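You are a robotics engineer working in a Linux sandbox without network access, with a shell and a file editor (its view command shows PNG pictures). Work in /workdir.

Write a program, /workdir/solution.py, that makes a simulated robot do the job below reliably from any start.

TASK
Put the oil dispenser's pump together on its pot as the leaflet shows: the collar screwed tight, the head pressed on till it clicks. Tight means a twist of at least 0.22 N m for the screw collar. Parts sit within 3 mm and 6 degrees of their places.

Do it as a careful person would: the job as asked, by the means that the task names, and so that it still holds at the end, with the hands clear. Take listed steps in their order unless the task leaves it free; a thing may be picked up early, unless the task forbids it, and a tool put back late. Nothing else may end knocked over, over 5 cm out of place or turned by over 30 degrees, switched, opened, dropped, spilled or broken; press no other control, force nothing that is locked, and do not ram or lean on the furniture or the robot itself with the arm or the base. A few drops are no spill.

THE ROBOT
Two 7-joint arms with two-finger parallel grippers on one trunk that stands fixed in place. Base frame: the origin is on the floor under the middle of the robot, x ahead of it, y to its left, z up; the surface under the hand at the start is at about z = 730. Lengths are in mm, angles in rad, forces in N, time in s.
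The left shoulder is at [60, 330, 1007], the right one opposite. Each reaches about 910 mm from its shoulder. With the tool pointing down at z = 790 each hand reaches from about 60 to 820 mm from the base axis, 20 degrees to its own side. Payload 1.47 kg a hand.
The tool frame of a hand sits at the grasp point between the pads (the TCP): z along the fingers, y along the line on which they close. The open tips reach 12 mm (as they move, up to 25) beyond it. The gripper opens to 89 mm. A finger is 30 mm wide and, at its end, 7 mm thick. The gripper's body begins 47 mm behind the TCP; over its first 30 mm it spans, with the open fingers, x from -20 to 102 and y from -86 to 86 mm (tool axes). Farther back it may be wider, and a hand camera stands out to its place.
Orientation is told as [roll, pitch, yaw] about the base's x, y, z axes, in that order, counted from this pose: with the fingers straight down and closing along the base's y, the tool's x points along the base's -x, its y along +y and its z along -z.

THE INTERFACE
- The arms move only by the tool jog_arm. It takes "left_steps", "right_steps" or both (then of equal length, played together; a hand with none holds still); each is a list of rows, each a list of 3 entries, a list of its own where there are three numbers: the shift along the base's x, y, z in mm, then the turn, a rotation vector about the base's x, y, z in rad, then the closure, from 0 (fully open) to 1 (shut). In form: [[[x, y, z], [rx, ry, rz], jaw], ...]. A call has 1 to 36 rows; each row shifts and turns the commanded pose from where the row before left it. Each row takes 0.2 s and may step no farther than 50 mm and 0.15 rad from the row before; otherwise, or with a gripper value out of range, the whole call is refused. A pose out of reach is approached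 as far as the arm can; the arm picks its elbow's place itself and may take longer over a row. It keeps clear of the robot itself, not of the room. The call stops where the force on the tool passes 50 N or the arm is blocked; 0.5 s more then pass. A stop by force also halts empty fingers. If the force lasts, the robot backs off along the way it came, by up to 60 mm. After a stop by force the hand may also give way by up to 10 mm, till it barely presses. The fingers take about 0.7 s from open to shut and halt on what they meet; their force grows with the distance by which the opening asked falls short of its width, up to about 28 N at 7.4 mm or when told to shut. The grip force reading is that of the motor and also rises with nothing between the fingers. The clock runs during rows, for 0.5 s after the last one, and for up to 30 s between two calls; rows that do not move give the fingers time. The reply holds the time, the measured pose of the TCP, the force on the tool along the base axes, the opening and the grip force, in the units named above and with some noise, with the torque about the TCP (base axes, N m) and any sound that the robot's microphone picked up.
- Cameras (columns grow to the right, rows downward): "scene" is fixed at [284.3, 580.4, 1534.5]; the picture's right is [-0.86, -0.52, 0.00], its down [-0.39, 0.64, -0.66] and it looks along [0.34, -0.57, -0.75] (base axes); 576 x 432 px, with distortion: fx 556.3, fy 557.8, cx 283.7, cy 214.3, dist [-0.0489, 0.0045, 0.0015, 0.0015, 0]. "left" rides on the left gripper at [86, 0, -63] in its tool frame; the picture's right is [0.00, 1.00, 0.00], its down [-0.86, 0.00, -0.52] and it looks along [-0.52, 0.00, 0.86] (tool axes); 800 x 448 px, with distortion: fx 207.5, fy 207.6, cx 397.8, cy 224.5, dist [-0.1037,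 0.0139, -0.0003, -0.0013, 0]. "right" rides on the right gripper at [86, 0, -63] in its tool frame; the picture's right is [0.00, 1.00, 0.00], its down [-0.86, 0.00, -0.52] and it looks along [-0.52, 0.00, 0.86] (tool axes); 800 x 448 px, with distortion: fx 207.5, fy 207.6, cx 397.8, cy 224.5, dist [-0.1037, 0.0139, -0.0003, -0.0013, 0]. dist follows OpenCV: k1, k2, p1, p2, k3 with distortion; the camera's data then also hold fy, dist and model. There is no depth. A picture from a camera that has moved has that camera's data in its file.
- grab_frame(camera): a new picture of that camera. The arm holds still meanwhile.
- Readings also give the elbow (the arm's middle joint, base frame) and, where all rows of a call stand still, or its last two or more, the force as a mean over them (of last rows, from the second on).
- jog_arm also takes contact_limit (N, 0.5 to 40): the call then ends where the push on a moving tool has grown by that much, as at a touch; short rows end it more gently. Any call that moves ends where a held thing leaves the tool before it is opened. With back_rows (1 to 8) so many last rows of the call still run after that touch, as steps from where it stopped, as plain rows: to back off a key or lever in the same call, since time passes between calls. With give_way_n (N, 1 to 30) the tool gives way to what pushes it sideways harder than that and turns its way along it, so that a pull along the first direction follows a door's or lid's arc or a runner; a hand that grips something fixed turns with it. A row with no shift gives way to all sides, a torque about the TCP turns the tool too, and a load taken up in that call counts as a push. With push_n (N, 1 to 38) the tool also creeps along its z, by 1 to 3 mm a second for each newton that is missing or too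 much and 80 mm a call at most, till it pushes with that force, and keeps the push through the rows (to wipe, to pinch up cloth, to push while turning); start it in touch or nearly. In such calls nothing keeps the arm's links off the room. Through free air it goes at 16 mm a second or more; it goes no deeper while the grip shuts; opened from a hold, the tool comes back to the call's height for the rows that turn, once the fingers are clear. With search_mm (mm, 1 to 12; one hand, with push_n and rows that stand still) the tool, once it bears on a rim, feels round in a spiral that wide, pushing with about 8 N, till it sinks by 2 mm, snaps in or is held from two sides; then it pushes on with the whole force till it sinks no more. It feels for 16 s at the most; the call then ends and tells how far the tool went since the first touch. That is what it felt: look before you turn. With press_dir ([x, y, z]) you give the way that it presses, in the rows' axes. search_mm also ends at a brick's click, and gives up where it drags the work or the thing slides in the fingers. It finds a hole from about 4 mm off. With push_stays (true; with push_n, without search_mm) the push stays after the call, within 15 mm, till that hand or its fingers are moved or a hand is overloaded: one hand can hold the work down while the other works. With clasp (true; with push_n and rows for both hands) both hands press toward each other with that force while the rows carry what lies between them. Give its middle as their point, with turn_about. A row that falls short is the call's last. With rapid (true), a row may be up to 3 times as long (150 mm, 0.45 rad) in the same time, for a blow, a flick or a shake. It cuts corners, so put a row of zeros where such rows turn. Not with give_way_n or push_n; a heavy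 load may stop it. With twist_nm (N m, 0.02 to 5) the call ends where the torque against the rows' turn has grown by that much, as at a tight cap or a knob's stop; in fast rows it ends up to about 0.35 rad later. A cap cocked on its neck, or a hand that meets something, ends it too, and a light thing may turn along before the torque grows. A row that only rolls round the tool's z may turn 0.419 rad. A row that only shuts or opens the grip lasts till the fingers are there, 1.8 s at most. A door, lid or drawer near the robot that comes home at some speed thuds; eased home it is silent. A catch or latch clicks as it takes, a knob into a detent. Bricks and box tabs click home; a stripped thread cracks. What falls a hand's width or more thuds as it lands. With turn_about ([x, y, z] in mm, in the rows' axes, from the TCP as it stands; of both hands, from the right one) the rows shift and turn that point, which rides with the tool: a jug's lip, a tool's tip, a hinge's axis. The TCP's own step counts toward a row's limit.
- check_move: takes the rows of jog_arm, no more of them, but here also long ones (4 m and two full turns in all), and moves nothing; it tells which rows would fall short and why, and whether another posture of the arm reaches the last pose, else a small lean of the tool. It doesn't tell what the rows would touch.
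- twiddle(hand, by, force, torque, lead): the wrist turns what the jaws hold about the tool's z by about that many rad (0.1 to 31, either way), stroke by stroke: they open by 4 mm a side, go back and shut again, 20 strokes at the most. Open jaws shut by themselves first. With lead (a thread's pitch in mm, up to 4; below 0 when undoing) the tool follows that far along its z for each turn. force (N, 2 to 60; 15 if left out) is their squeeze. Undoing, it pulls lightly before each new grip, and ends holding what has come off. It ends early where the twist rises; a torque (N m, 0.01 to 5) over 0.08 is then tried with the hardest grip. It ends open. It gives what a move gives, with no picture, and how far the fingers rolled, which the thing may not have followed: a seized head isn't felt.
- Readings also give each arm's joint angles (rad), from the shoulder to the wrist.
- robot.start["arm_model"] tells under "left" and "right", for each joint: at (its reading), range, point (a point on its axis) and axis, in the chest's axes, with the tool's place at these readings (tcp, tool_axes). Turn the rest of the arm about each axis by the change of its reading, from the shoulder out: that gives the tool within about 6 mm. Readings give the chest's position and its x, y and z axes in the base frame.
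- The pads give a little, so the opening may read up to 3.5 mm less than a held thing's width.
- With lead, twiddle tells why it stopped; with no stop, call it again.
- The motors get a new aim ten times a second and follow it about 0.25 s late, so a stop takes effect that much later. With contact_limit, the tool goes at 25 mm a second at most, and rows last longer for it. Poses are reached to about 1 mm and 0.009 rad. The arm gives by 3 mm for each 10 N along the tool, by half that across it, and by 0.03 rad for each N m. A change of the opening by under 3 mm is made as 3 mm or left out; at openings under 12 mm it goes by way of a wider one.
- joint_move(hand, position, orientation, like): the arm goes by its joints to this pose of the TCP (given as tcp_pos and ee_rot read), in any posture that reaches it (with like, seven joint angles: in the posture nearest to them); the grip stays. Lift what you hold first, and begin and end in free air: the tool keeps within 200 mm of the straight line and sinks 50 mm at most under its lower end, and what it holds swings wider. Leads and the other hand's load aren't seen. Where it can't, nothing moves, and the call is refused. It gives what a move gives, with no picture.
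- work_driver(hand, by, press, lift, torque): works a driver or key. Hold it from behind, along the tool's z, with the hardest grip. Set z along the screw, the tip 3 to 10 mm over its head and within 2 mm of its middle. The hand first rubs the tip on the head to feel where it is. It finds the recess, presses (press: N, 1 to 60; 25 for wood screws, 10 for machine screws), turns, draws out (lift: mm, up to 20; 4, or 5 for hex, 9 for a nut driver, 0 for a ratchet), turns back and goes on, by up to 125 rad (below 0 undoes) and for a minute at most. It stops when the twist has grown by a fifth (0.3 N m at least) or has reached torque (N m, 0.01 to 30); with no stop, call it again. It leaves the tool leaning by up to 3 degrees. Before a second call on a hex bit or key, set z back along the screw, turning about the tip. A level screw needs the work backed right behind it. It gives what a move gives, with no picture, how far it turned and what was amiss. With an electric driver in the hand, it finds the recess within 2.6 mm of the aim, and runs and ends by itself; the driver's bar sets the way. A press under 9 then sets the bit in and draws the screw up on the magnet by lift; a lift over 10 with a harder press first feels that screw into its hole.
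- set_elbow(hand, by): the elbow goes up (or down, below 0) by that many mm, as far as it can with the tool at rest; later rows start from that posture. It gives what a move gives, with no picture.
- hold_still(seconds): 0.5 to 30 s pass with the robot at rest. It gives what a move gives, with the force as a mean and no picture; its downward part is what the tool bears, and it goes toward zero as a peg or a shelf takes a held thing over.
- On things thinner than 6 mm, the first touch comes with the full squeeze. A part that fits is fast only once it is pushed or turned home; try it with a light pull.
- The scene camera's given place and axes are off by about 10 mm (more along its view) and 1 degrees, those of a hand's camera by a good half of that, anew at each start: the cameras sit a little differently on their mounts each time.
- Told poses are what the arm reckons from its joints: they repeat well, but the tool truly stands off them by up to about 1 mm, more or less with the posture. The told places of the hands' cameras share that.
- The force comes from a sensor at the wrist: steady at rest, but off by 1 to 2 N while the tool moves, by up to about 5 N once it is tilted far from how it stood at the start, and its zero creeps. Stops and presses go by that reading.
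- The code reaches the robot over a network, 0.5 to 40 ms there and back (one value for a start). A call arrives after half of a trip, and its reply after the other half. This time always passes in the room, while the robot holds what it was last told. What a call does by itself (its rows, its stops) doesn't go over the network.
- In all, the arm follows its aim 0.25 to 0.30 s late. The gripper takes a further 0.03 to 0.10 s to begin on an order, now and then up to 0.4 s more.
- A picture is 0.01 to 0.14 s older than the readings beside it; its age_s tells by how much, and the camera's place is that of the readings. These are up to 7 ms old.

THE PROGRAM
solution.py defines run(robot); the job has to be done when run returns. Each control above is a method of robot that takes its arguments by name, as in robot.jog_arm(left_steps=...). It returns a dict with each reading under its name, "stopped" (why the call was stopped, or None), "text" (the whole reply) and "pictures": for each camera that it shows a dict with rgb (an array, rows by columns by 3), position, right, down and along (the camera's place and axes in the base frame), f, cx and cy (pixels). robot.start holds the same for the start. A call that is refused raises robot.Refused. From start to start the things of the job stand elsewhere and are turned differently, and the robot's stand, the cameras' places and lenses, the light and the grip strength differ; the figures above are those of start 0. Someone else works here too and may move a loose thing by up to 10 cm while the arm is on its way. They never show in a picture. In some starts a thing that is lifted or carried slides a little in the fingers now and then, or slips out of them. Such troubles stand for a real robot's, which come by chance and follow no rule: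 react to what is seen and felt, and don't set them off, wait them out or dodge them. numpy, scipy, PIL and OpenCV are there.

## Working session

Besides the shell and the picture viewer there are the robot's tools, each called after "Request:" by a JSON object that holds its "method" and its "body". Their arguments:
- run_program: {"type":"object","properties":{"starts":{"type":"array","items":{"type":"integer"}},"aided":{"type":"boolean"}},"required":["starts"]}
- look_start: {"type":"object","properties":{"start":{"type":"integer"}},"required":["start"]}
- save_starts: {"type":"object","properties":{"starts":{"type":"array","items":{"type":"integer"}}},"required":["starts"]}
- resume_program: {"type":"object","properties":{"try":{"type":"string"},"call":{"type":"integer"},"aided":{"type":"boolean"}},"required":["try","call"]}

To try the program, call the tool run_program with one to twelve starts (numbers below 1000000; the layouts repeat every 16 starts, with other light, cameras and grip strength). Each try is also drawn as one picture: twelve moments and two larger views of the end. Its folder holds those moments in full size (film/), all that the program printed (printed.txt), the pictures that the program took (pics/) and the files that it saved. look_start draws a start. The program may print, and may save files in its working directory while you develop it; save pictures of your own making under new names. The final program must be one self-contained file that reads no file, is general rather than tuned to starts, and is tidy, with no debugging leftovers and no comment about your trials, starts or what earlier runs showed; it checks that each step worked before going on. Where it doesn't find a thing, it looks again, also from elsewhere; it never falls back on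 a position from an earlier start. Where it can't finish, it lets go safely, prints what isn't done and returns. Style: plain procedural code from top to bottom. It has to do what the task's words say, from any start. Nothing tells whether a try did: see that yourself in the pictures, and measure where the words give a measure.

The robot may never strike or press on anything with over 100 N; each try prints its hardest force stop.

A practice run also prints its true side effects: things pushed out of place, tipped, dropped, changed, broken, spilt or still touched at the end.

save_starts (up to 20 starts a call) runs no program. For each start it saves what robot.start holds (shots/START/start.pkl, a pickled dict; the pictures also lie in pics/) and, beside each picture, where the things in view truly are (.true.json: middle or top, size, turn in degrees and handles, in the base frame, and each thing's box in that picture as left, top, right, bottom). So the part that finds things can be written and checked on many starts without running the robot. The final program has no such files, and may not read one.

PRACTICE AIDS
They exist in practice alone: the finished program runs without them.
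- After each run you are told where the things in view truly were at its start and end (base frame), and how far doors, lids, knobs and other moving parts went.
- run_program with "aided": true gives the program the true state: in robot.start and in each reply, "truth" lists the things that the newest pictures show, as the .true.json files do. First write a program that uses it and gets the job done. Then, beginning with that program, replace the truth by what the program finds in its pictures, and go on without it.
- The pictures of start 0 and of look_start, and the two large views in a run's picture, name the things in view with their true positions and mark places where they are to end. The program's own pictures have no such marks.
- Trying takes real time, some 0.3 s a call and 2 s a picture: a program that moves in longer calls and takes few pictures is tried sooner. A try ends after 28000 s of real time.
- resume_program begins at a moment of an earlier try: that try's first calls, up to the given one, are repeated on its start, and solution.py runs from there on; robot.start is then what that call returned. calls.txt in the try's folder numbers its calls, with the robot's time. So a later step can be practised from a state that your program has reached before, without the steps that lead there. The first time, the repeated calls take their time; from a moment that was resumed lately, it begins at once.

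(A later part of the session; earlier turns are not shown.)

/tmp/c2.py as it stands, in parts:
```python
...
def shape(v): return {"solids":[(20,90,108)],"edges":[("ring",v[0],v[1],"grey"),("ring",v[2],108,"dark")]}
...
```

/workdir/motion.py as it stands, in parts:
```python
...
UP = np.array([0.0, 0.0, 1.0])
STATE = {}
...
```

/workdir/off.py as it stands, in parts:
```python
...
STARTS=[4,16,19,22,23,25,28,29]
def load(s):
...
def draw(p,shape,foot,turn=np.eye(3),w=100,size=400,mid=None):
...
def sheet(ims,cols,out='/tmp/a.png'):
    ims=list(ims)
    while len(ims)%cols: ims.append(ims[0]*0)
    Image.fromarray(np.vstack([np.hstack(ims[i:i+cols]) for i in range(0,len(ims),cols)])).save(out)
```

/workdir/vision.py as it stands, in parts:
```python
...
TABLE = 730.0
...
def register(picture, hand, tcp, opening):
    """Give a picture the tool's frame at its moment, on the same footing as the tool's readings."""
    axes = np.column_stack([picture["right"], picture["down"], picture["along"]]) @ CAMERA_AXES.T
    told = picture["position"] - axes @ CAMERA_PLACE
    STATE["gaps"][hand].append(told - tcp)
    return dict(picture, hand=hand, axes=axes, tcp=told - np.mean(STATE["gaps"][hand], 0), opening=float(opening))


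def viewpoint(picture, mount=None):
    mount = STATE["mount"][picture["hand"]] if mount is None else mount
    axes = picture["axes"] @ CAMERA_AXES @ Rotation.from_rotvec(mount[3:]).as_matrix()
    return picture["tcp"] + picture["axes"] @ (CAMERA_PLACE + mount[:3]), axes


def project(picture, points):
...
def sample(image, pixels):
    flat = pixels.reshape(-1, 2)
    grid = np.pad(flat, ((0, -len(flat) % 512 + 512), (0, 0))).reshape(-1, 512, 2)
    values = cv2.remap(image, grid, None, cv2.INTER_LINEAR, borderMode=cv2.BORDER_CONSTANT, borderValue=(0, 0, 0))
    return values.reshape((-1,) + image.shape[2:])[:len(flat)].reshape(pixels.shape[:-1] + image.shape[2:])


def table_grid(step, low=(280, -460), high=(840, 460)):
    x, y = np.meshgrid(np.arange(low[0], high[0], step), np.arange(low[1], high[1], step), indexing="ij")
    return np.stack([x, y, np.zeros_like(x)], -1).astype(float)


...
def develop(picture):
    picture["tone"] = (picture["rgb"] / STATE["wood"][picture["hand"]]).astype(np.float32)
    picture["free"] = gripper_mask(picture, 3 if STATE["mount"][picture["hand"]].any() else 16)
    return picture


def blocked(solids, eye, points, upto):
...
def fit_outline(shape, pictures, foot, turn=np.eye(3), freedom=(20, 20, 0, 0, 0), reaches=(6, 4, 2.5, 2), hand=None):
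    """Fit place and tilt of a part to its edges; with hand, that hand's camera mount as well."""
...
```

```bash
cd /workdir && cat >> off.py <<'E'
def calibrated(s):
    d=load(s);M=pickle.load(open('/workdir/data/mounts.pk','rb'))
    for h in SIDE: STATE['mount'][h]=M[s,h]
    for k in d:
        for p in d[k]: develop(p)
    return d
NAMES={'seal':'neck seal','barrel':'pump barrel','ball':'valve ball','spring':'pump spring','plunger':'pump plunger','collar':'screw collar','head':'pump head','pot':'dispenser pot'}
def true_foot(T,n):
    t=T[NAMES[n]];c=np.array(t['centre']);c[2]=t['foot_top_z'][0]
    if n=='head': a=np.radians(t['yaw']);c=c+27*np.array([-np.sin(a),np.cos(a),0])
    return c
np.set_printoptions(precision=2,suppress=True,linewidth=200)
E
cat > shapes.py <<'E'
def silhouette(solids, layer):
    edges = [("side", radius, (low + 1, high - 1), layer) for radius, low, high in solids]
    return edges + [("rim", radius, z, layer) for radius, *ends in solids for z in ends]
def turned(solids, layer, *rings):
    return {"solids": solids, "edges": silhouette(solids, layer) + list(rings)}
SHAPES = {
 "pot": {"solids":[(20,90,108)],"edges":[("ring",66.1,86.3,"grey"),("ring",15.2,108,"dark")]},
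 "seal": turned([(21,8,12),(15,0,8)],"red"),
 "barrel": turned([(20,95,98),(12.2,98,111)],"grey",("ring",10,111,"dark")),
 "ball": {"solids":[],"edges":[("ball",7,7,"grey")]},
 "spring": turned([(9,0,50)],"grey"),
 "plunger": turned([(4,63,75),(6,22,63)],"grey"),
 "collar": turned([(26,0,20),(25,20,32),(16,32,36)],"dark",("ring",6.5,36,"dark")),
 "head": turned([(15,0,26)],"green"),
}
E
cat > /tmp/p1.py <<'E'
from off import *
from shapes import SHAPES
rows=[];E={}
for s in STARTS:
    d=calibrated(s)
    for n in list(NAMES)[:7]:
        ps=[p for p in d['close'] if p['part']==NAMES[n]]
        if not ps: 
            if s in (16,19,23,28): rows.append(np.zeros((280,280,3),np.uint8))
            continue
        c=true_foot(ps[-1]['T'],n)
        f,_,sup=fit_outline(SHAPES[n],ps,c+[2,-2,0])
        E.setdefault(n,[]).append(np.r_[(f-c)[:2],sup])
        if s in (16,19,23,28): rows.append(draw(ps[0],SHAPES[n],f,w={'ball':40,'barrel':70,'head':60}.get(n,70),size=280))
for n in E: print(n);print(np.array(E[n]).T)
sheet(rows,7)
E
python3 /tmp/p1.py
```

```text
seal
[[ 0.87  1.11  1.17  1.65 -0.28  0.35 -0.4   0.45]
 [ 0.03 -1.27 -0.06  0.06  0.05 -0.14  0.16 -0.78]
 [ 0.82  0.8   0.83  0.86  0.82  0.83  0.85  0.82]]
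barrel
[[ 0.46  0.36 -0.16  0.07  0.46  0.51  0.28  0.19]
 [-0.03 -0.9  -0.46 -0.06  0.34  0.76  0.18  0.21]
 [ 0.72  0.49  0.65  0.53  0.64  0.71  0.68  0.71]]
ball
[[ 1.81  0.33 -2.09 -1.04  4.   -1.55  3.63  5.08]
 [-3.63 -2.64 -1.98 -2.39 -1.58 -0.88  0.22 -2.75]
 [ 0.25  0.26  0.25  0.25  0.16  0.21  0.25  0.19]]
spring
[[-0.16 -0.33  0.37  0.07  1.22  0.92  0.31  0.15]
 [-0.19 -0.79 -1.03  0.51  0.65 -0.11  0.14  0.13]
 [ 0.46  0.26  0.43  0.48  0.44  0.38  0.47  0.55]]
plunger
[[-0.39 -0.68 -0.64  0.53 -0.54  0.25 -0.28  0.44]
 [ 0.31 -0.19 -0.65  0.45  0.4   1.41  0.07  0.54]
 [ 0.65  0.58  0.6   0.6   0.59  0.61  0.62  0.61]]
collar
[[ 1.09  0.11 -0.68  1.84  0.15  0.45 -0.49 -0.3 ]
 [ 0.15  0.25 -0.13 -0.78  0.45  0.03  0.46 -0.97]
 [ 0.84  0.84  0.86  0.74  0.73  0.86  0.82  0.77]]
head
[[ 0.38 -0.84 -1.84  0.79 -1.55 -0.21 -3.12 -1.28]
 [-0.17  0.02  1.05 -0.62 -0.86 -0.86  1.03 -0.77]
 [ 0.54  0.4   0.44  0.43  0.42  0.55  0.38  0.45]]
```

View /tmp/a.png

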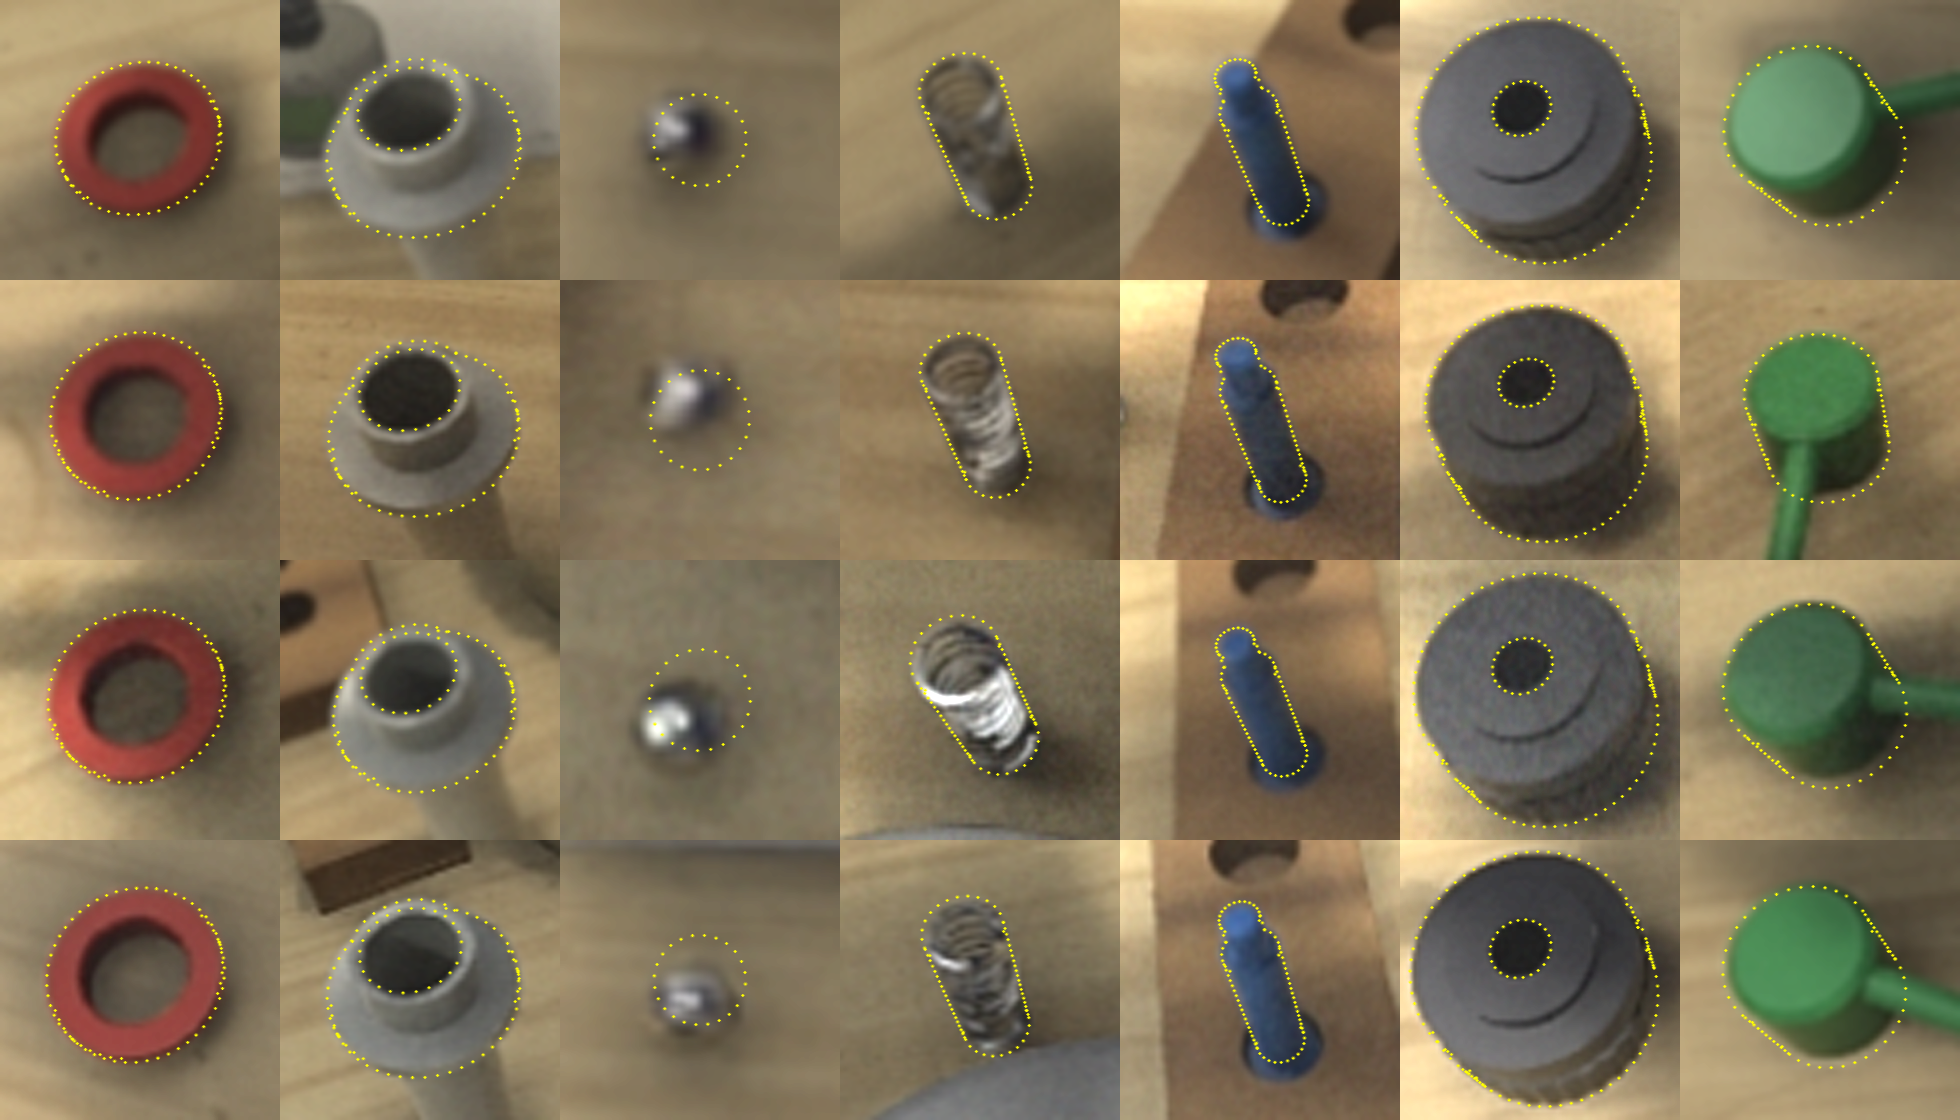

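```bash
cd /workdir && cat > /tmp/p2.py <<'E'
from off import *
from shapes import *
from scipy.optimize import minimize
MK={
 'seal':(lambda v: {"solids":[(v[0],v[1],v[2])],"edges":silhouette([(v[0],v[1],v[2])],"red")},[21,8,12]),
 'barrel':(lambda v: turned([(v[0],v[1],v[2]),(12.2,v[2],v[4])],"grey",("ring",v[3],v[4],"dark")),[20,95,98,10,111]),
 'ball':(lambda v:{"solids":[],"edges":[("ball",v[0],v[1],"grey")]},[5,8]),
 'spring':(lambda v:turned([(v[0],v[1],v[2])],"grey"),[9,0,50]),
 'plunger':(lambda v:{"solids":[(v[0],63,v[1]),(v[2],0,v[3])],"edges":[("side",v[2],(22,62),"grey"),("rim",v[0],v[1],"grey"),("side",v[0],(66,73),"grey")]},[4,75,6,63]),
 'collar':(lambda v:turned([(v[0],v[5],20),(v[1],20,v[2]),(16,v[2],v[4])],"dark",("ring",v[3],v[4],"dark")),[26,25,32,6.5,36,0]),
 'head':(lambda v:turned([(v[0],v[1],v[2])],"green"),[14.5,5,25]),
}
import sys
D=[]
for s in STARTS:
    d=calibrated(s);D.append((dict(STATE['mount']),d))
for n in sys.argv[1:]:
    mk,v0=MK[n];v0=np.array(v0,float)
    def cost(v,show=False):
        out=[]
        for m,d in D:
            STATE['mount']=m
            ps=[p for p in d['close'] if p['part']==NAMES[n]]
            if not ps: continue
            c=true_foot(ps[-1]['T'],n)
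            f,_,sup=fit_outline(mk(v),ps,c,freedom=(20,20,3,0,0),reaches=(3,2))
            g,w,_=STATE['last']
            out.append(np.r_[f-c,sup,(w*np.exp(-(g/.6)**2)).sum()/len(w)])
        out=np.array(out)
        if show: print(out.T, 'mean',out.mean(0),'sd',out.std(0))
        return -out[:,4].mean()+0.05*out[:,2].mean()**2
    r=minimize(cost,v0,method='Nelder-Mead',options=dict(initial_simplex=np.vstack([v0,v0-0.8*np.eye(len(v0))]),maxfev=50*len(v0)))
    print(n,r.x,r.fun);cost(r.x,True)
E
(python3 /tmp/p2.py seal barrel ball spring > /tmp/o1 & python3 /tmp/p2.py plunger collar head >/tmp/o2; wait; cat /tmp/o1 /tmp/o2)
```

```text
plunger [ 3.71 74.46  5.88 63.45] -0.6869542435736394
[[-0.11 -0.53 -0.59  0.58 -0.39  0.34 -0.14  0.44]
 [ 0.24 -0.11 -0.57  0.51  0.4   1.38  0.09  0.54]
 [-0.33  0.12  0.09 -0.93  0.24  0.44 -0.46 -0.26]
 [ 0.78  0.73  0.72  0.77  0.72  0.73  0.76  0.75]
 [ 0.75  0.66  0.62  0.74  0.64  0.66  0.74  0.7 ]] mean [-0.05  0.31 -0.14  0.75  0.69] sd [0.42 0.53 0.42 0.02 0.05]
collar [25.91 24.47 31.9   6.34 36.08  0.72] -0.8079067610940802
[[ 1.04  0.08 -0.64  1.68  0.2   0.47 -0.65 -0.26]
 [ 0.21  0.29 -0.12 -0.77  0.52  0.01  0.46 -0.9 ]
 [ 0.26  0.11  0.13  0.7   0.2  -0.04  0.68  0.11]
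 [ 0.89  0.89  0.9   0.78  0.79  0.92  0.87  0.83]
 [ 0.84  0.85  0.86  0.72  0.73  0.88  0.82  0.78]] mean [ 0.24 -0.04  0.27  0.86  0.81] sd [0.76 0.5  0.26 0.05 0.06]
head [14.35  4.23 24.65] -0.5339961941969712
[[-0.23  0.26 -0.49  2.35 -0.43 -0.88 -1.09 -1.15]
 [ 0.1   1.19  0.51  0.29 -0.16 -0.22  1.65 -0.23]
 [ 0.33 -0.84  0.02 -0.65  0.32 -0.75 -1.21  1.25]
 [ 0.74  0.59  0.62  0.61  0.61  0.7   0.58  0.6 ]
 [ 0.63  0.49  0.54  0.53  0.54  0.56  0.5   0.5 ]] mean [-0.21  0.39 -0.19  0.63  0.54] sd [1.06 0.65 0.76 0.05 0.04]
```

```bash
cd /workdir && cat /tmp/o1; ps aux | grep p2.py | head -3; time python3 /tmp/p2.py seal barrel ball spring
```

```text
agent     3066  0.0  0.0   4320  2700 ?        S    04:07   0:00 grep p2.py
seal [20.72  8.23 11.62] -0.8575062505450048
[[ 0.8   1.    1.11  1.47 -0.49  0.43 -0.64  0.3 ]
 [ 0.03 -1.18 -0.04 -0.06  0.1  -0.04  0.02 -0.76]
 [ 0.05 -0.41  0.04  0.59  0.48 -0.51  0.96  0.18]
 [ 0.9   0.89  0.89  0.89  0.89  0.9   0.9   0.9 ]
 [ 0.87  0.84  0.85  0.84  0.85  0.87  0.88  0.87]] mean [ 0.5  -0.24  0.17  0.9   0.86] sd [0.7  0.44 0.46 0.   0.01]
barrel [ 20.01  98.95  98.9    9.71 110.57] -0.6964462121821413
[[ 0.3  -0.1  -0.61 -0.14  0.2   0.02  0.11 -0.04]
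 [ 0.02 -0.79 -0.39 -0.17  0.57  0.83  0.19  0.22]
 [-0.28  0.33  0.58 -0.19 -0.41  0.4  -0.08 -0.05]
 [ 0.84  0.64  0.87  0.65  0.82  0.89  0.86  0.87]
 [ 0.72  0.56  0.77  0.55  0.69  0.8   0.72  0.76]] mean [-0.03  0.06  0.04  0.8   0.7 ] sd [0.26 0.48 0.33 0.09 0.09]
ball [4.9  7.87] -0.3848023044824261
[[-0.59  0.48  0.43  0.27 -0.07  1.05 -0.17 -0.74]
 [-1.7  -0.46 -0.23 -0.18 -0.53 -0.31  0.25 -1.73]
 [ 0.73  0.6  -0.78 -0.67 -1.22 -0.24 -0.44  1.21]
 [ 0.42  0.38  0.47  0.48  0.42  0.44  0.58  0.5 ]
 [ 0.35  0.34  0.42  0.41  0.28  0.37  0.48  0.44]] mean [ 0.08 -0.61 -0.1   0.46  0.39] sd [0.55 0.67 0.8  0.06 0.06]
spring [ 8.82  4.64 50.91] -0.3370472350417497
[[-0.4  -1.28  0.02 -0.45  0.38 -0.33  0.03 -0.48]
 [-0.19 -0.02 -1.11  0.53  0.59  0.06  0.27  0.22]
 [-0.86  0.41  0.86 -0.44 -0.07  0.99 -0.79 -0.16]
 [ 0.47  0.27  0.47  0.51  0.48  0.42  0.5   0.56]
 [ 0.36  0.2   0.35  0.41  0.33  0.29  0.35  0.42]] mean [-0.31  0.04 -0.01  0.46  0.34] sd [0.46 0.5  0.66 0.08 0.06]
real	0m34.587s
user	0m32.931s
sys	0m1.777s
```

```bash
cd /workdir && cat > /tmp/h1.py <<'E'
from off import *
PR={'seal':[17,0,12],'barrel':[-16,0,99],'ball':[0,0,8],'spring':[0,0,25],'plunger':[0,0,50],'collar':[-20,0,32],'head':[0,0,24],'pot':[0,45,96]}
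out={}
for s in STARTS:
    d=calibrated(s)
    for n,o in PR.items():
        for h in SIDE:
            v=[]
            for p in d['survey']+d['calib']:
                if p['hand']!=h or NAMES[n] not in p['T']: continue
                X=true_foot(p['T'],n)+o;u=project(p,X[None])
                if sample(p['free'],u)[0]>.99 and np.linalg.norm(X-p['position'])<400:
                    r,g,b=sample(p['tone'],u)[0]+0.04;v.append([(b-r)/(b+r),(r-g)/(r+g),(r+g+b)/3])
            if len(v)>2: out.setdefault(n,[]).append(np.median(v,0))
    print(s,{h:(STATE['wood'][h]/STATE['wood'][h][0]).round(2) for h in SIDE})
for n in out: print(n,np.mean(out[n],0),np.min(out[n],0),np.max(out[n],0))
d=calibrated(23);p=d['survey'][9];r,g,b=cv2.GaussianBlur(p['tone'],(0,0),.8).transpose(2,0,1)+.04
d=calibrated(16);p2=d['survey'][9];r2,g2,b2=cv2.GaussianBlur(p2['tone'],(0,0),.8).transpose(2,0,1)+.04
f=lambda a:np.clip(a*400+80,0,255).astype(np.uint8)[::-1,::-1,None].repeat(3,2)
sheet([p['rgb'][::-1,::-1],f((b-r)/(b+r)),p2['rgb'][::-1,::-1],f((b2-r2)/(b2+r2))],2)
E
python3 /tmp/h1.py
```

```text
4 {'left': array([1.  , 0.9 , 0.67]), 'right': array([1.  , 0.88, 0.65])}
16 {'left': array([1.  , 0.88, 0.65]), 'right': array([1.  , 0.89, 0.67])}
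19 {'left': array([1.  , 0.85, 0.6 ]), 'right': array([1.  , 0.87, 0.64])}
22 {'left': array([1.  , 0.9 , 0.71]), 'right': array([1.  , 0.9 , 0.72])}
23 {'left': array([1.  , 0.87, 0.64]), 'right': array([1.  , 0.88, 0.65])}
25 {'left': array([1.  , 0.89, 0.68]), 'right': array([1.  , 0.88, 0.65])}
28 {'left': array([1.  , 0.89, 0.67]), 'right': array([1.  , 0.88, 0.67])}
29 {'left': array([1.  , 0.85, 0.63]), 'right': array([1.  , 0.89, 0.69])}
barrel [ 0.16 -0.05  1.39] [ 0.15 -0.06  1.19] [ 0.17 -0.05  1.51]
ball [ 0.19 -0.06  1.1 ] [ 0.17 -0.07  0.86] [ 0.21 -0.05  1.43]
spring [ 0.12 -0.03  0.71] [ 0.08 -0.05  0.57] [ 0.17 -0.01  0.86]
plunger [ 0.42 -0.17  0.47] [ 0.4  -0.21  0.41] [ 0.48 -0.15  0.54]
collar [ 0.19 -0.05  0.48] [ 0.18 -0.06  0.37] [ 0.2  -0.05  0.59]
head [ 0.25 -0.35  0.66] [ 0.24 -0.37  0.53] [ 0.26 -0.32  0.73]
pot [ 0.18 -0.06  1.05] [ 0.18 -0.06  0.87] [ 0.19 -0.05  1.25]
seal [-0.27  0.33  0.7 ] [-0.31  0.31  0.6 ] [-0.24  0.36  0.79]
```

View /tmp/a.png

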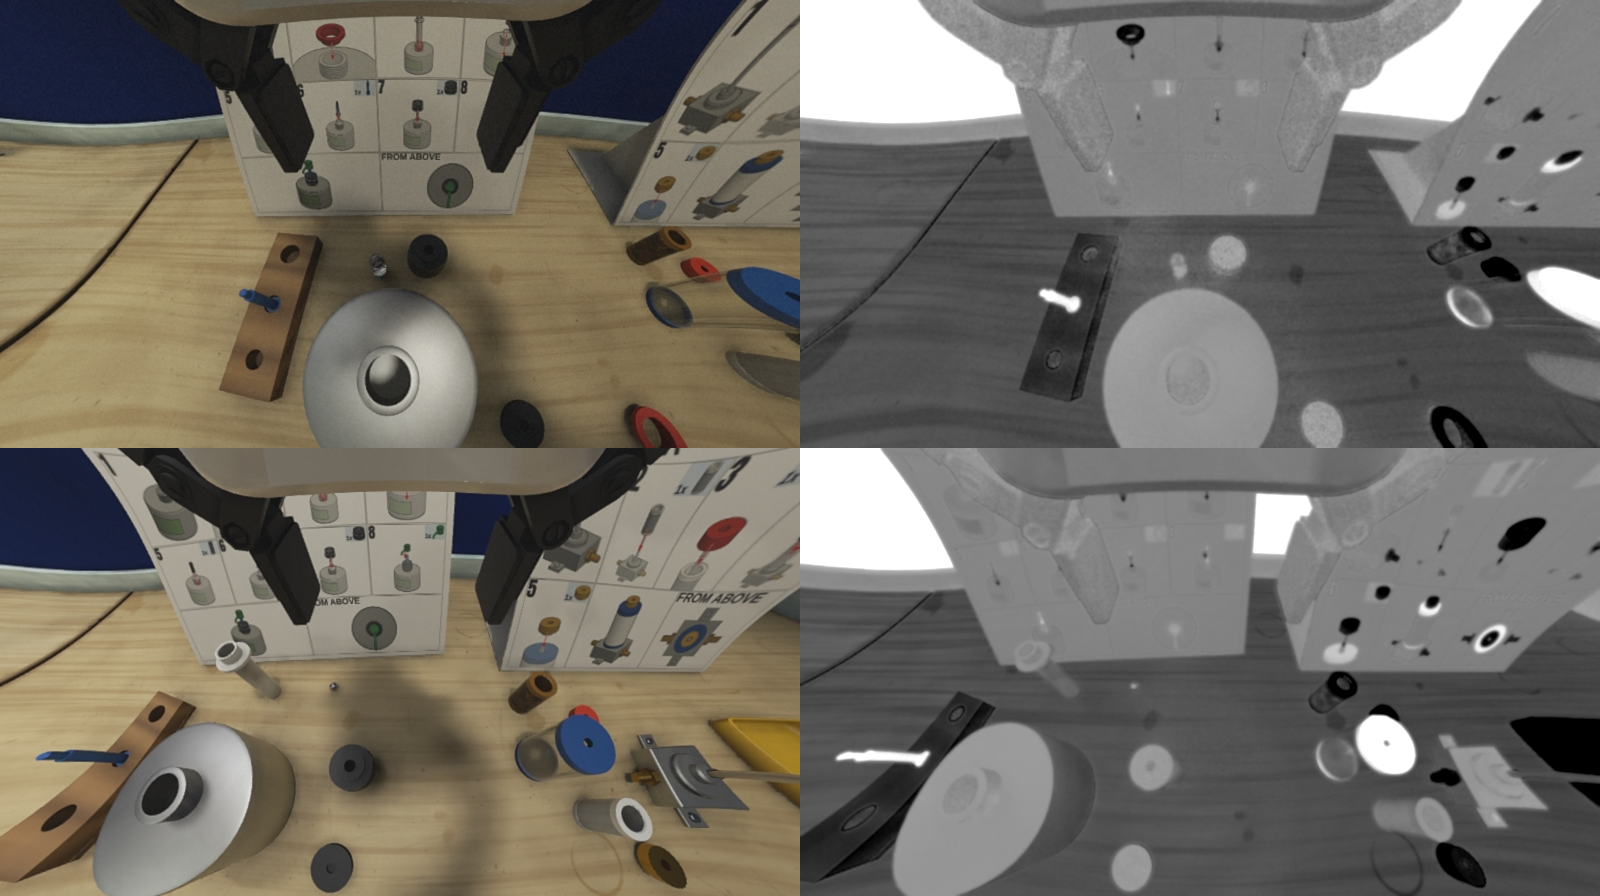

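```bash
cd /workdir && cat > shapes.py <<'E'
from vision import *

NEUTRAL = (0.17, -0.05)


def silhouette(solids, layer):
    edges = [("side", radius, (low + 1, high - 1), layer) for radius, low, high in solids if high - low > 3]
    return edges + [("rim", radius, z, layer) for radius, *ends in solids for z in set(ends)]


def turned(solids, layer, *more):
    return {"solids": solids, "edges": silhouette(solids, layer) + list(more)}


SHAPES = {
    "pot": {"solids": [(20, 90, 108)], "edges": [("ring", 66.1, 86.3, "grey"), ("ring", 15.2, 108, "dark")]},
    "seal": turned([(20.7, 8.2, 11.7)], "red"),
    "barrel": turned([(20, 99, 99), (12.2, 99, 110.6)], "grey", ("ring", 9.7, 110.6, "dark")),
    "ball": {"solids": [], "edges": [("ball", 4.9, 7.9, "grey")]},
    "spring": turned([(8.8, 3, 50.5)], "grey"),
    "plunger": {"solids": [(3.7, 63, 74.5), (5.9, 0, 63)],
                "edges": [("side", 5.9, (22, 62), "grey"), ("side", 3.7, (66, 73), "grey"), ("rim", 3.7, 74.5, "grey")]},
    "collar": turned([(25.9, 0.7, 20), (24.5, 20, 32), (16, 32, 36)], "dark", ("ring", 6.35, 36, "dark")),
    "head": turned([(14.4, 4, 24.7)], "green"),
}
LOOKS = {
    "pot": (NEUTRAL, [(55, 90, 90, 1), (82, 86, 86, -1)]),
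    "seal": ((-0.27, 0.33), [(17, 12, 12, 1), (27, 10, 10, -1), (2, 6, 6, -0.7)]),
    "barrel": (NEUTRAL, [(16, 99, 99, 0.7), (4, 111, 111, 0.3), (27, 99, 105, -1)]),
    "ball": (NEUTRAL, [(1.5, 8, 8, 1), (12, 7, 7, -1.5)]),
    "spring": ((0.14, -0.04), [(5, 8, 46, 1), (16, 2, 50, -1)]),
    "plunger": ((0.42, -0.17), [(2, 32, 72, 1), (14, 36, 76, -1)]),
    "collar": (NEUTRAL, [(20, 8, 32, 1), (34, 2, 32, -1)]),
    "head": ((0.25, -0.35), [(10, 14, 25, 1), (22, 4, 25, -1)]),
}


def likeness(picture, hue):
    """How much each pixel has this hue, and beside it whether the pixel shows the room."""
    red, green, blue = cv2.GaussianBlur(picture["tone"], (0, 0), 0.8).transpose(2, 0, 1) + 0.04
    gap = np.hypot((blue - red) / (blue + red) - hue[0], (red - green) / (red + green) - hue[1])
    return np.dstack([np.clip(1.25 - 1.4 * gap / np.hypot(*hue), 0, 1) * picture["free"], picture["free"]]).astype(np.float32)


def probe_scores(pictures, maps, spots, probes):
    """For each spot, the weighted likeness at rings of probes round it, averaged over the views."""
    angle = np.linspace(0, 2 * np.pi, 10, endpoint=False)
    score = np.zeros(len(spots))
    for radius, low, high, share in probes:
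        total, count = np.zeros(len(spots)), np.full(len(spots), 0.3)
        for picture, image in zip(pictures, maps):
            eye = viewpoint(picture)[0]
            toward = eye - spots - high * UP
            distance = np.linalg.norm(toward, axis=1)
            near = np.flatnonzero((distance < 480) & (toward[:, 2] > 0.42 * distance))
            facing = np.arctan2(toward[near, 1], toward[near, 0])[:, None] + angle
            rise = np.broadcast_to(low + (high - low) * (1 - np.cos(angle)) / 2, facing.shape)
            points = spots[near, None] + np.stack([radius * np.cos(facing), radius * np.sin(facing), rise], -1)
            values = sample(image, project(picture, points)).mean(1)
            weight = (250 / distance[near]) ** 2
            if "pot" in STATE["places"]:
                foot = STATE["places"]["pot"]
                weight *= ~blocked([(68, 0, 88)], eye - foot, spots[near] + 0.5 * (low + high) * UP - foot, 1)
            total[near] += weight * values[:, 0]
            count[near] += weight * values[:, 1]
        score += share * total / count
    return score


def candidates(name, pictures, spots, most=4):
    hue, probes = LOOKS[name]
    maps = [likeness(picture, hue) for picture in pictures]
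    spots = spots[probe_scores(pictures, maps, spots, probes[:1]) > 0.3 * probes[0][3]]
    score = probe_scores(pictures, maps, spots, probes)
    found = []
    while len(found) < most and len(spots):
        best = np.argmax(score)
        found.append((spots[best], score[best]))
        far = np.linalg.norm(spots - spots[best], axis=1) > 25
        spots, score = spots[far], score[far]
    return found
E
cat > /tmp/d1.py <<'E'
from off import *
from shapes import *
import time,sys
for s in map(int,sys.argv[1:]):
    d=load(s);STATE['places']={};T=d['calib'][-1]['T'];t=time.time()
    c=candidates('pot',d['survey'],table_grid(6).reshape(-1,3)+TABLE*UP,2)
    print(s,'pot',[((f-true_foot(T,'pot'))[:2],round(v,2)) for f,v in c],round(time.time()-t,1))
    d=calibrated(s);STATE['places']['pot']=true_foot(T,'pot');ps=d['survey']+d['calib']
    for n in list(NAMES)[:7]:
        t=time.time()
        c=candidates(n,ps,table_grid(3).reshape(-1,3)+(TABLE+6*(n=='plunger'))*UP,3);o=[]
        for f,v in c:
            near=sorted(ps,key=lambda p:np.linalg.norm(p['tcp']-f))[:8]
            g,_,sup=fit_outline(SHAPES[n],near,f,freedom=(5,5,1,0,0),reaches=(4,3,2))
            o.append('(%4.0f %4.0f) %.2f %.2f'%(*(g-true_foot(T,n))[:2],v,sup))
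        print('  %-8s'%n,' | '.join(o),round(time.time()-t,1))
E
python3 /tmp/d1.py 4 16 19 22 > /tmp/o1 2>&1 & python3 /tmp/d1.py 23 25 28 29 >/tmp/o2 2>&1; sleep 20; cat /tmp/o1 /tmp/o2
```

```text
4 pot [(array([-2., 11.]), np.float64(0.85)), (array([ 352., -367.]), np.float64(0.37))] 0.2
  seal     (   1    0) 0.76 0.93 1.2
  barrel   (   0   -0) 0.87 0.67 | (-332  261) 0.39 0.11 | ( 164 -538) 0.38 0.08 1.6
  ball     (  -2    0) 0.91 0.43 | (  52 -203) 0.40 0.39 | (  32 -163) 0.36 0.44 1.3
  spring   (   0   -0) 0.51 0.37 | ( 163  325) 0.42 0.31 | (-320  626) 0.42 0.28 1.3
  plunger  (   0   -0) 0.82 0.85 | (  49 -499) 0.25 0.10 | ( 142 -503) 0.23 0.21 1.2
  collar   (   1    0) 0.70 0.81 | ( 237  187) 0.43 0.06 | ( -33 -143) 0.39 0.17 1.4
  head     (   0    0) 0.80 0.83 | (  -1    2) 0.14 0.70 | (  23  -11) 0.09 0.11 1.2
16 pot [(array([ 2., -6.]), np.float64(0.9)), (array([-16.,  12.]), np.float64(0.41))] 0.2
  seal     (   1   -1) 0.98 0.89 | ( 243 -498) 0.24 0.41 1.2
  barrel   (  -0   -1) 0.38 0.50 | ( 112 -311) 0.30 0.12 | (   2 -369) 0.29 0.09 1.8
  ball     (  -2   -1) 0.92 0.42 | (-315   22) 0.45 0.32 | (-125 -264) 0.37 0.33 1.4
  spring   (   1    1) 0.62 0.32 | ( 146 -333) 0.46 0.24 | ( 366  225) 0.42 0.19 1.5
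  plunger  (  -1   -0) 0.84 0.68 | ( 140 -569) 0.26 0.17 | (  42 -571) 0.25 0.12 1.3
  collar   (  -0    0) 0.76 0.87 | (-102   12) 0.45 0.14 | ( -53 -287) 0.41 0.15 1.7
  head     (   0    1) 0.86 0.67 | ( 320 -230) 0.17 0.07 | ( 308 -215) 0.15 0.11 1.3
19 pot [(array([ -2., -11.]), np.float64(0.85)), (array([16.,  7.]), np.float64(0.39))] 0.2
  seal     (   1   -1) 0.89 0.82 | ( 272 -220) 0.17 0.41 1.3
  barrel   (   0   -0) 0.87 0.66 | ( 172 -739) 0.31 0.07 | (  25 -723) 0.27 0.11 1.7
  ball     (   1    1) 0.85 0.25 | (  73  311) 0.37 0.35 | (  17 -258) 0.35 0.33 1.3
  spring   (   0   -1) 0.60 0.40 | (-107 -613) 0.50 0.21 | ( 136 -344) 0.47 0.23 1.4
  plunger  (   0   -0) 0.81 0.68 | (  34 -538) 0.23 0.13 | ( 130 -529) 0.21 0.17 1.3
  collar   (  -0    0) 0.82 0.90 | (  63 -187) 0.42 0.14 | ( 109 -494) 0.41 0.17 1.5
  head     (   1    0) 0.85 0.64 | ( 415 -381) 0.14 0.09 | ( -27    7) 0.09 0.10 1.3
22 pot [(array([-3.,  2.]), np.float64(0.86)), (array([ 279., -400.]), np.float64(0.41))] 0.2
  seal     (   1   -0) 0.96 0.88 | ( 310 -384) 0.16 0.39 1.2
  barrel   (  -0   -0) 0.49 0.49 | (  46 -626) 0.34 0.04 | (-148 -530) 0.29 0.13 1.8
  ball     (  -0   -1) 0.92 0.46 | (  23  -73) 0.45 0.46 | (  30 -122) 0.39 0.39 1.4
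  spring   (  -1    0) 0.71 0.51 | ( -76 -450) 0.48 0.27 | (  77   93) 0.46 0.32 1.4
  plunger  (   1    1) 0.84 0.75 | ( 217 -579) 0.26 0.17 | ( 122 -584) 0.25 0.14 1.3
  collar   (   2   -1) 0.76 0.94 | ( -44 -265) 0.49 0.14 | ( 173  -35) 0.44 0.07 1.6
  head     (   2    0) 0.81 0.68 | ( 113 -283) 0.14 0.07 | ( 101 -264) 0.13 0.10 1.3
23 pot [(array([-4., 13.]), np.float64(0.78)), (array([14., -5.]), np.float64(0.43))] 0.2
  seal     (   0   -0) 0.91 0.93 1.2
  barrel   (   0    0) 0.93 0.64 | (-167  353) 0.41 0.06 | ( 349 -430) 0.37 0.11 1.8
  ball     (  -4   -0) 0.80 0.30 | ( 214   -3) 0.44 0.25 | (-159  474) 0.31 0.30 1.4
  spring   (   0    1) 0.69 0.40 | ( 105 -199) 0.43 0.27 | (-381  479) 0.41 0.28 1.5
  plunger  (   0    0) 0.82 0.74 | (  50 -177) 0.16 0.13 | ( 172  -18) 0.14 0.08 1.3
  collar   (   0    1) 0.74 0.81 | (-189  -95) 0.44 0.12 | (  99 -127) 0.40 0.06 1.7
  head     (   1    0) 0.87 0.73 | ( -18  -19) 0.16 0.15 | ( 429   70) 0.13 0.09 1.4
25 pot [(array([ 4., -5.]), np.float64(0.82)), (array([ 160., -377.]), np.float64(0.36))] 0.2
  seal     (   0    0) 0.97 0.88 1.2
  barrel   (   0    1) 0.93 0.63 | (-266  262) 0.36 0.09 | ( 234 -536) 0.30 0.06 1.9
  ball     (   2    2) 0.93 0.24 | ( -66 -319) 0.37 0.35 | ( -99  -80) 0.28 0.23 1.4
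  spring   (   2    1) 0.52 0.33 | ( 137  366) 0.43 0.28 | ( -86    5) 0.42 0.17 1.5
  plunger  (   1    1) 0.81 0.63 | ( 184   15) 0.14 0.08 | (-158  -17) 0.11 0.06 1.3
  collar   (   1    0) 0.79 0.92 | (  87 -264) 0.44 0.19 | (-148  388) 0.40 0.33 1.6
  head     (  -0   -0) 0.77 0.81 | (  81  208) 0.16 0.12 | (  22   -7) 0.09 0.13 1.3
28 pot [(array([-8.,  2.]), np.float64(0.9)), (array([ 190., -388.]), np.float64(0.42))] 0.2
  seal     (   0    0) 0.96 0.79 | ( 251 -414) -0.14 0.36 1.3
  barrel   (   0   -0) 0.93 0.62 | ( 375 -558) 0.37 0.09 | (-131  333) 0.36 0.08 1.8
  ball     (  -2   -1) 0.89 0.43 | ( -76   26) 0.46 0.18 | (-137 -329) 0.33 0.48 1.5
  spring   (  -1    0) 0.73 0.38 | (-134 -423) 0.49 0.25 | (  80 -371) 0.44 0.25 1.6
  plunger  (  -0    0) 0.81 0.62 | (   2 -539) 0.26 0.16 | ( 119 -513) 0.23 0.16 1.3
  collar   (  -1    1) 0.79 0.93 | ( -16  111) 0.45 0.18 | ( 281   61) 0.41 0.11 1.7
  head     (  -2    1) 0.82 0.69 | (  44 -269) 0.17 0.10 | (  30 -238) 0.14 0.13 1.3
29 pot [(array([-1., -7.]), np.float64(0.88)), (array([ 17., -25.]), np.float64(0.37))] 0.2
  seal     (   0   -0) 0.97 0.90 1.2
  barrel   (   0    0) 0.87 0.67 | ( 164 -544) 0.38 0.05 | (-340  250) 0.37 0.09 1.7
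  ball     (  -2   -1) 0.91 0.44 | ( 104  326) 0.39 0.34 | ( 103 -150) 0.36 0.43 1.3
  spring   (  -0   -0) 0.68 0.56 | (-358  414) 0.46 0.28 | (-146 -213) 0.43 0.13 1.4
  plunger  (   0    1) 0.83 0.80 | ( 131 -516) 0.21 0.18 | (  52 -533) 0.20 0.12 1.3
  collar   (  -0   -1) 0.70 0.96 | ( 164  340) 0.41 0.07 | (-114   15) 0.39 0.15 1.5
  head     (   0    0) 0.79 0.70 | (  22   -8) 0.13 0.10 1.2
```

```bash
cd /workdir && python3 - <<'E'
s=open('shapes.py').read()
a=s.index('LOOKS =');b=s.index('def probe_scores')
s=s[:a]+'''HUE, SPOT, SEEN = 0, 1, 2
LOOKS = {
    "pot": (NEUTRAL, [(55, 90, 90, HUE, 1), (82, 86, 86, HUE, -1)]),
    "seal": ((-0.27, 0.33), [(17, 12, 12, HUE, 1), (27, 10, 10, HUE, -1), (2, 6, 6, HUE, -0.7)]),
    "barrel": (NEUTRAL, [(16, 99, 99, HUE, 0.5), (5, 111, 111, SPOT, 0.6), (16, 99, 99, SPOT, -0.6), (27, 99, 105, HUE, -0.3)]),
    "ball": (NEUTRAL, [(1.5, 8, 8, HUE, 1), (12, 7, 7, HUE, -1.7)]),
    "spring": ((0.14, -0.04), [(5, 8, 46, HUE, 1.2), (16, 2, 50, HUE, -1.7)]),
    "plunger": ((0.42, -0.17), [(2, 32, 72, HUE, 1), (14, 36, 76, HUE, -1)]),
    "collar": (NEUTRAL, [(20, 8, 32, HUE, 1), (34, 2, 32, HUE, -1)]),
    "head": ((0.25, -0.35), [(10, 14, 25, HUE, 1), (22, 4, 25, HUE, -1)]),
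}


def hues(picture):
    red, green, blue = cv2.GaussianBlur(picture["tone"], (0, 0), 0.8).transpose(2, 0, 1) + 0.04
    return (blue - red) / (blue + red), (red - green) / (red + green), green


def likeness(picture, hue):
    """Per pixel: how near it is to this hue, how dark beside its neighbours, and whether the room is seen."""
    cool, warm, light = hues(picture)
    match = 1.25 - 1.4 * np.hypot(cool - hue[0], warm - hue[1]) / np.hypot(*hue)
    spot = 2.5 * (1 - light / cv2.GaussianBlur(light, (0, 0), 9))
    return (np.clip(np.dstack([match, spot, picture["free"]]), 0, 1) * picture["free"][..., None]).astype(np.float32)


'''+s[b:]
s=s.replace("for radius, low, high, share in probes","for radius, low, high, layer, share in probes").replace("weight * values[:, 0]","weight * values[:, layer]").replace("weight * values[:, 1]","weight * values[:, SEEN]").replace("0.3 * probes[0][3]","0.3 * probes[0][4]")
s+='''

def height_map(pictures, step=4.0):
    """Top of whatever is not bare table, carved out of the views."""
    grid = table_grid(step)
    maps = []
    for picture in pictures:
        cool, warm, _ = hues(picture)
        bare = np.clip((0.085 - np.hypot(cool, 1.5 * warm)) / 0.03, 0, 1)
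        maps.append(np.dstack([cv2.erode(bare, np.ones((3, 3))) * picture["free"], picture["free"]]).astype(np.float32))
    height = np.zeros(grid.shape[:2])
    open_cells = np.ones(grid.shape[:2], bool)
    for level in np.arange(4, 200, 8):
        points = grid[open_cells] + (TABLE + level) * UP
        bare, seen = np.zeros(len(points)), np.zeros(len(points))
        for picture, image in zip(pictures, maps):
            values = sample(image, project(picture, points))
            distance = np.linalg.norm(points - viewpoint(picture)[0], axis=1)
            if "pot" in STATE["places"]:
                foot = STATE["places"]["pot"]
                values[blocked([(70, 0, 88)], viewpoint(picture)[0] - foot, points - foot, 1)] = 0
            bare += values[:, 0] * (distance < 480)
            seen += values[:, 1] * (distance < 480)
        filled = np.zeros_like(open_cells)
        filled[open_cells] = bare < 0.25 * seen
        height[filled] = level + 6
        if level == 4:
            open_cells = ndimage.binary_dilation(filled, iterations=6)
            footing = ndimage.distance_transform_edt(filled) * step
    return np.minimum(height, np.maximum(110, 2.2 * footing + 20))
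'''
open('shapes.py','w').write(s)
E
python3 /tmp/d1.py 4 16 19 22 23 25 28 29 2>&1 | grep -E "barrel|spring|ball"
cat > /tmp/hm.py <<'E'
from off import *
from shapes import *
import time
ims=[]
for s in [4,16,22,23,25,29]:
    d=calibrated(s);T=d['calib'][-1]['T'];STATE['places']={'pot':true_foot(T,'pot')};t=time.time()
    H=height_map(d['survey']+d['calib']);print(time.time()-t)
    im=cv2.applyColorMap(np.clip(H*1.6,0,255).astype(np.uint8),cv2.COLORMAP_TURBO)[...,::-1].repeat(4,0).repeat(4,1).copy()
    for n,t in T.items():
        c=t['centre'];cv2.drawMarker(im,(int(c[1]+462),int(c[0]-278)),(255,255,255),cv2.MARKER_CROSS,8)
    ims.append(im[::-1,::-1])
sheet(ims,2)
E
python3 /tmp/hm.py
```

```text
  barrel   (   0   -0) 0.94 0.67 | (  92 -579) 0.46 0.10 | (-209 -202) 0.43 0.07 1.8
  ball     (  -2    0) 0.91 0.43 | (  52 -203) 0.35 0.39 | (  91 -224) 0.34 0.06 1.4
  spring   (   0   -0) 0.62 0.37 | (-104    2) 0.36 0.13 | (  -4  327) 0.36 0.32 1.5
  barrel   (  -0   -1) 0.74 0.50 | (  97 -442) 0.52 0.13 | (  98 -369) 0.49 0.13 2.1
  ball     (  -2   -1) 0.92 0.42 | (-315   22) 0.41 0.32 | (-125 -264) 0.33 0.33 1.6
  spring   (   1    1) 0.73 0.32 | ( 146 -333) 0.38 0.24 | ( 109  -29) 0.33 0.10 1.7
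  barrel   (   0   -0) 0.95 0.66 | (  39 -228) 0.42 0.11 | ( 183 -500) 0.32 0.08 2.0
  ball     (   1    1) 0.85 0.25 | (  73  311) 0.32 0.35 | (  17 -258) 0.31 0.33 1.5
  spring   (   0   -1) 0.69 0.40 | (-107 -613) 0.42 0.21 | ( 136 -344) 0.34 0.22 1.6
  barrel   (  -0   -0) 0.80 0.49 | (-211 -123) 0.45 0.10 | (   0 -526) 0.40 0.13 2.1
  ball     (  -0   -1) 0.92 0.46 | (  23  -73) 0.40 0.46 | (  30 -122) 0.35 0.39 1.4
  spring   (  -1    0) 0.82 0.51 | (  77   93) 0.48 0.32 | ( -76 -450) 0.35 0.27 1.5
  barrel   (   0    0) 0.95 0.64 | ( 104 -114) 0.43 0.10 | ( 386  -42) 0.33 0.11 1.9
  ball     (  -4   -0) 0.78 0.30 | ( 214   -3) 0.38 0.25 | (-159  474) 0.26 0.30 1.4
  spring   (   0    1) 0.79 0.40 | (-159 -141) 0.34 0.13 | (-381  479) 0.30 0.28 1.5
  barrel   (   0    1) 0.94 0.63 | (  56 -196) 0.44 0.10 | ( 201 -536) 0.31 0.17 2.0
  ball     (   2    2) 0.92 0.24 | ( -66 -319) 0.33 0.35 | ( -99  -80) 0.25 0.23 1.4
  spring   (   2    1) 0.61 0.33 | ( -86    5) 0.37 0.17 | ( 137  366) 0.29 0.28 1.5
  barrel   (   0   -0) 0.95 0.62 | ( 380 -481) 0.47 0.16 | ( 288 -499) 0.42 0.12 1.9
  ball     (  -2   -1) 0.88 0.43 | ( -76   26) 0.41 0.18 | (-158 -349) 0.28 0.38 1.4
  spring   (  -1    0) 0.86 0.38 | (-134 -423) 0.39 0.25 | (-166 -122) 0.33 0.14 1.5
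  barrel   (   0    0) 0.92 0.67 | (-166 -200) 0.42 0.09 | ( 105 -590) 0.40 0.07 1.8
  ball     (  -2   -1) 0.91 0.44 | ( 101  327) 0.34 0.33 | ( 103 -150) 0.32 0.43 1.3
  spring   (  -0   -0) 0.81 0.56 | (-142 -208) 0.37 0.11 | (-358  414) 0.37 0.28 1.4
0.7841744422912598
0.974022626876831
0.9048612117767334
0.8737940788269043
0.7707200050354004
0.8348171710968018
```

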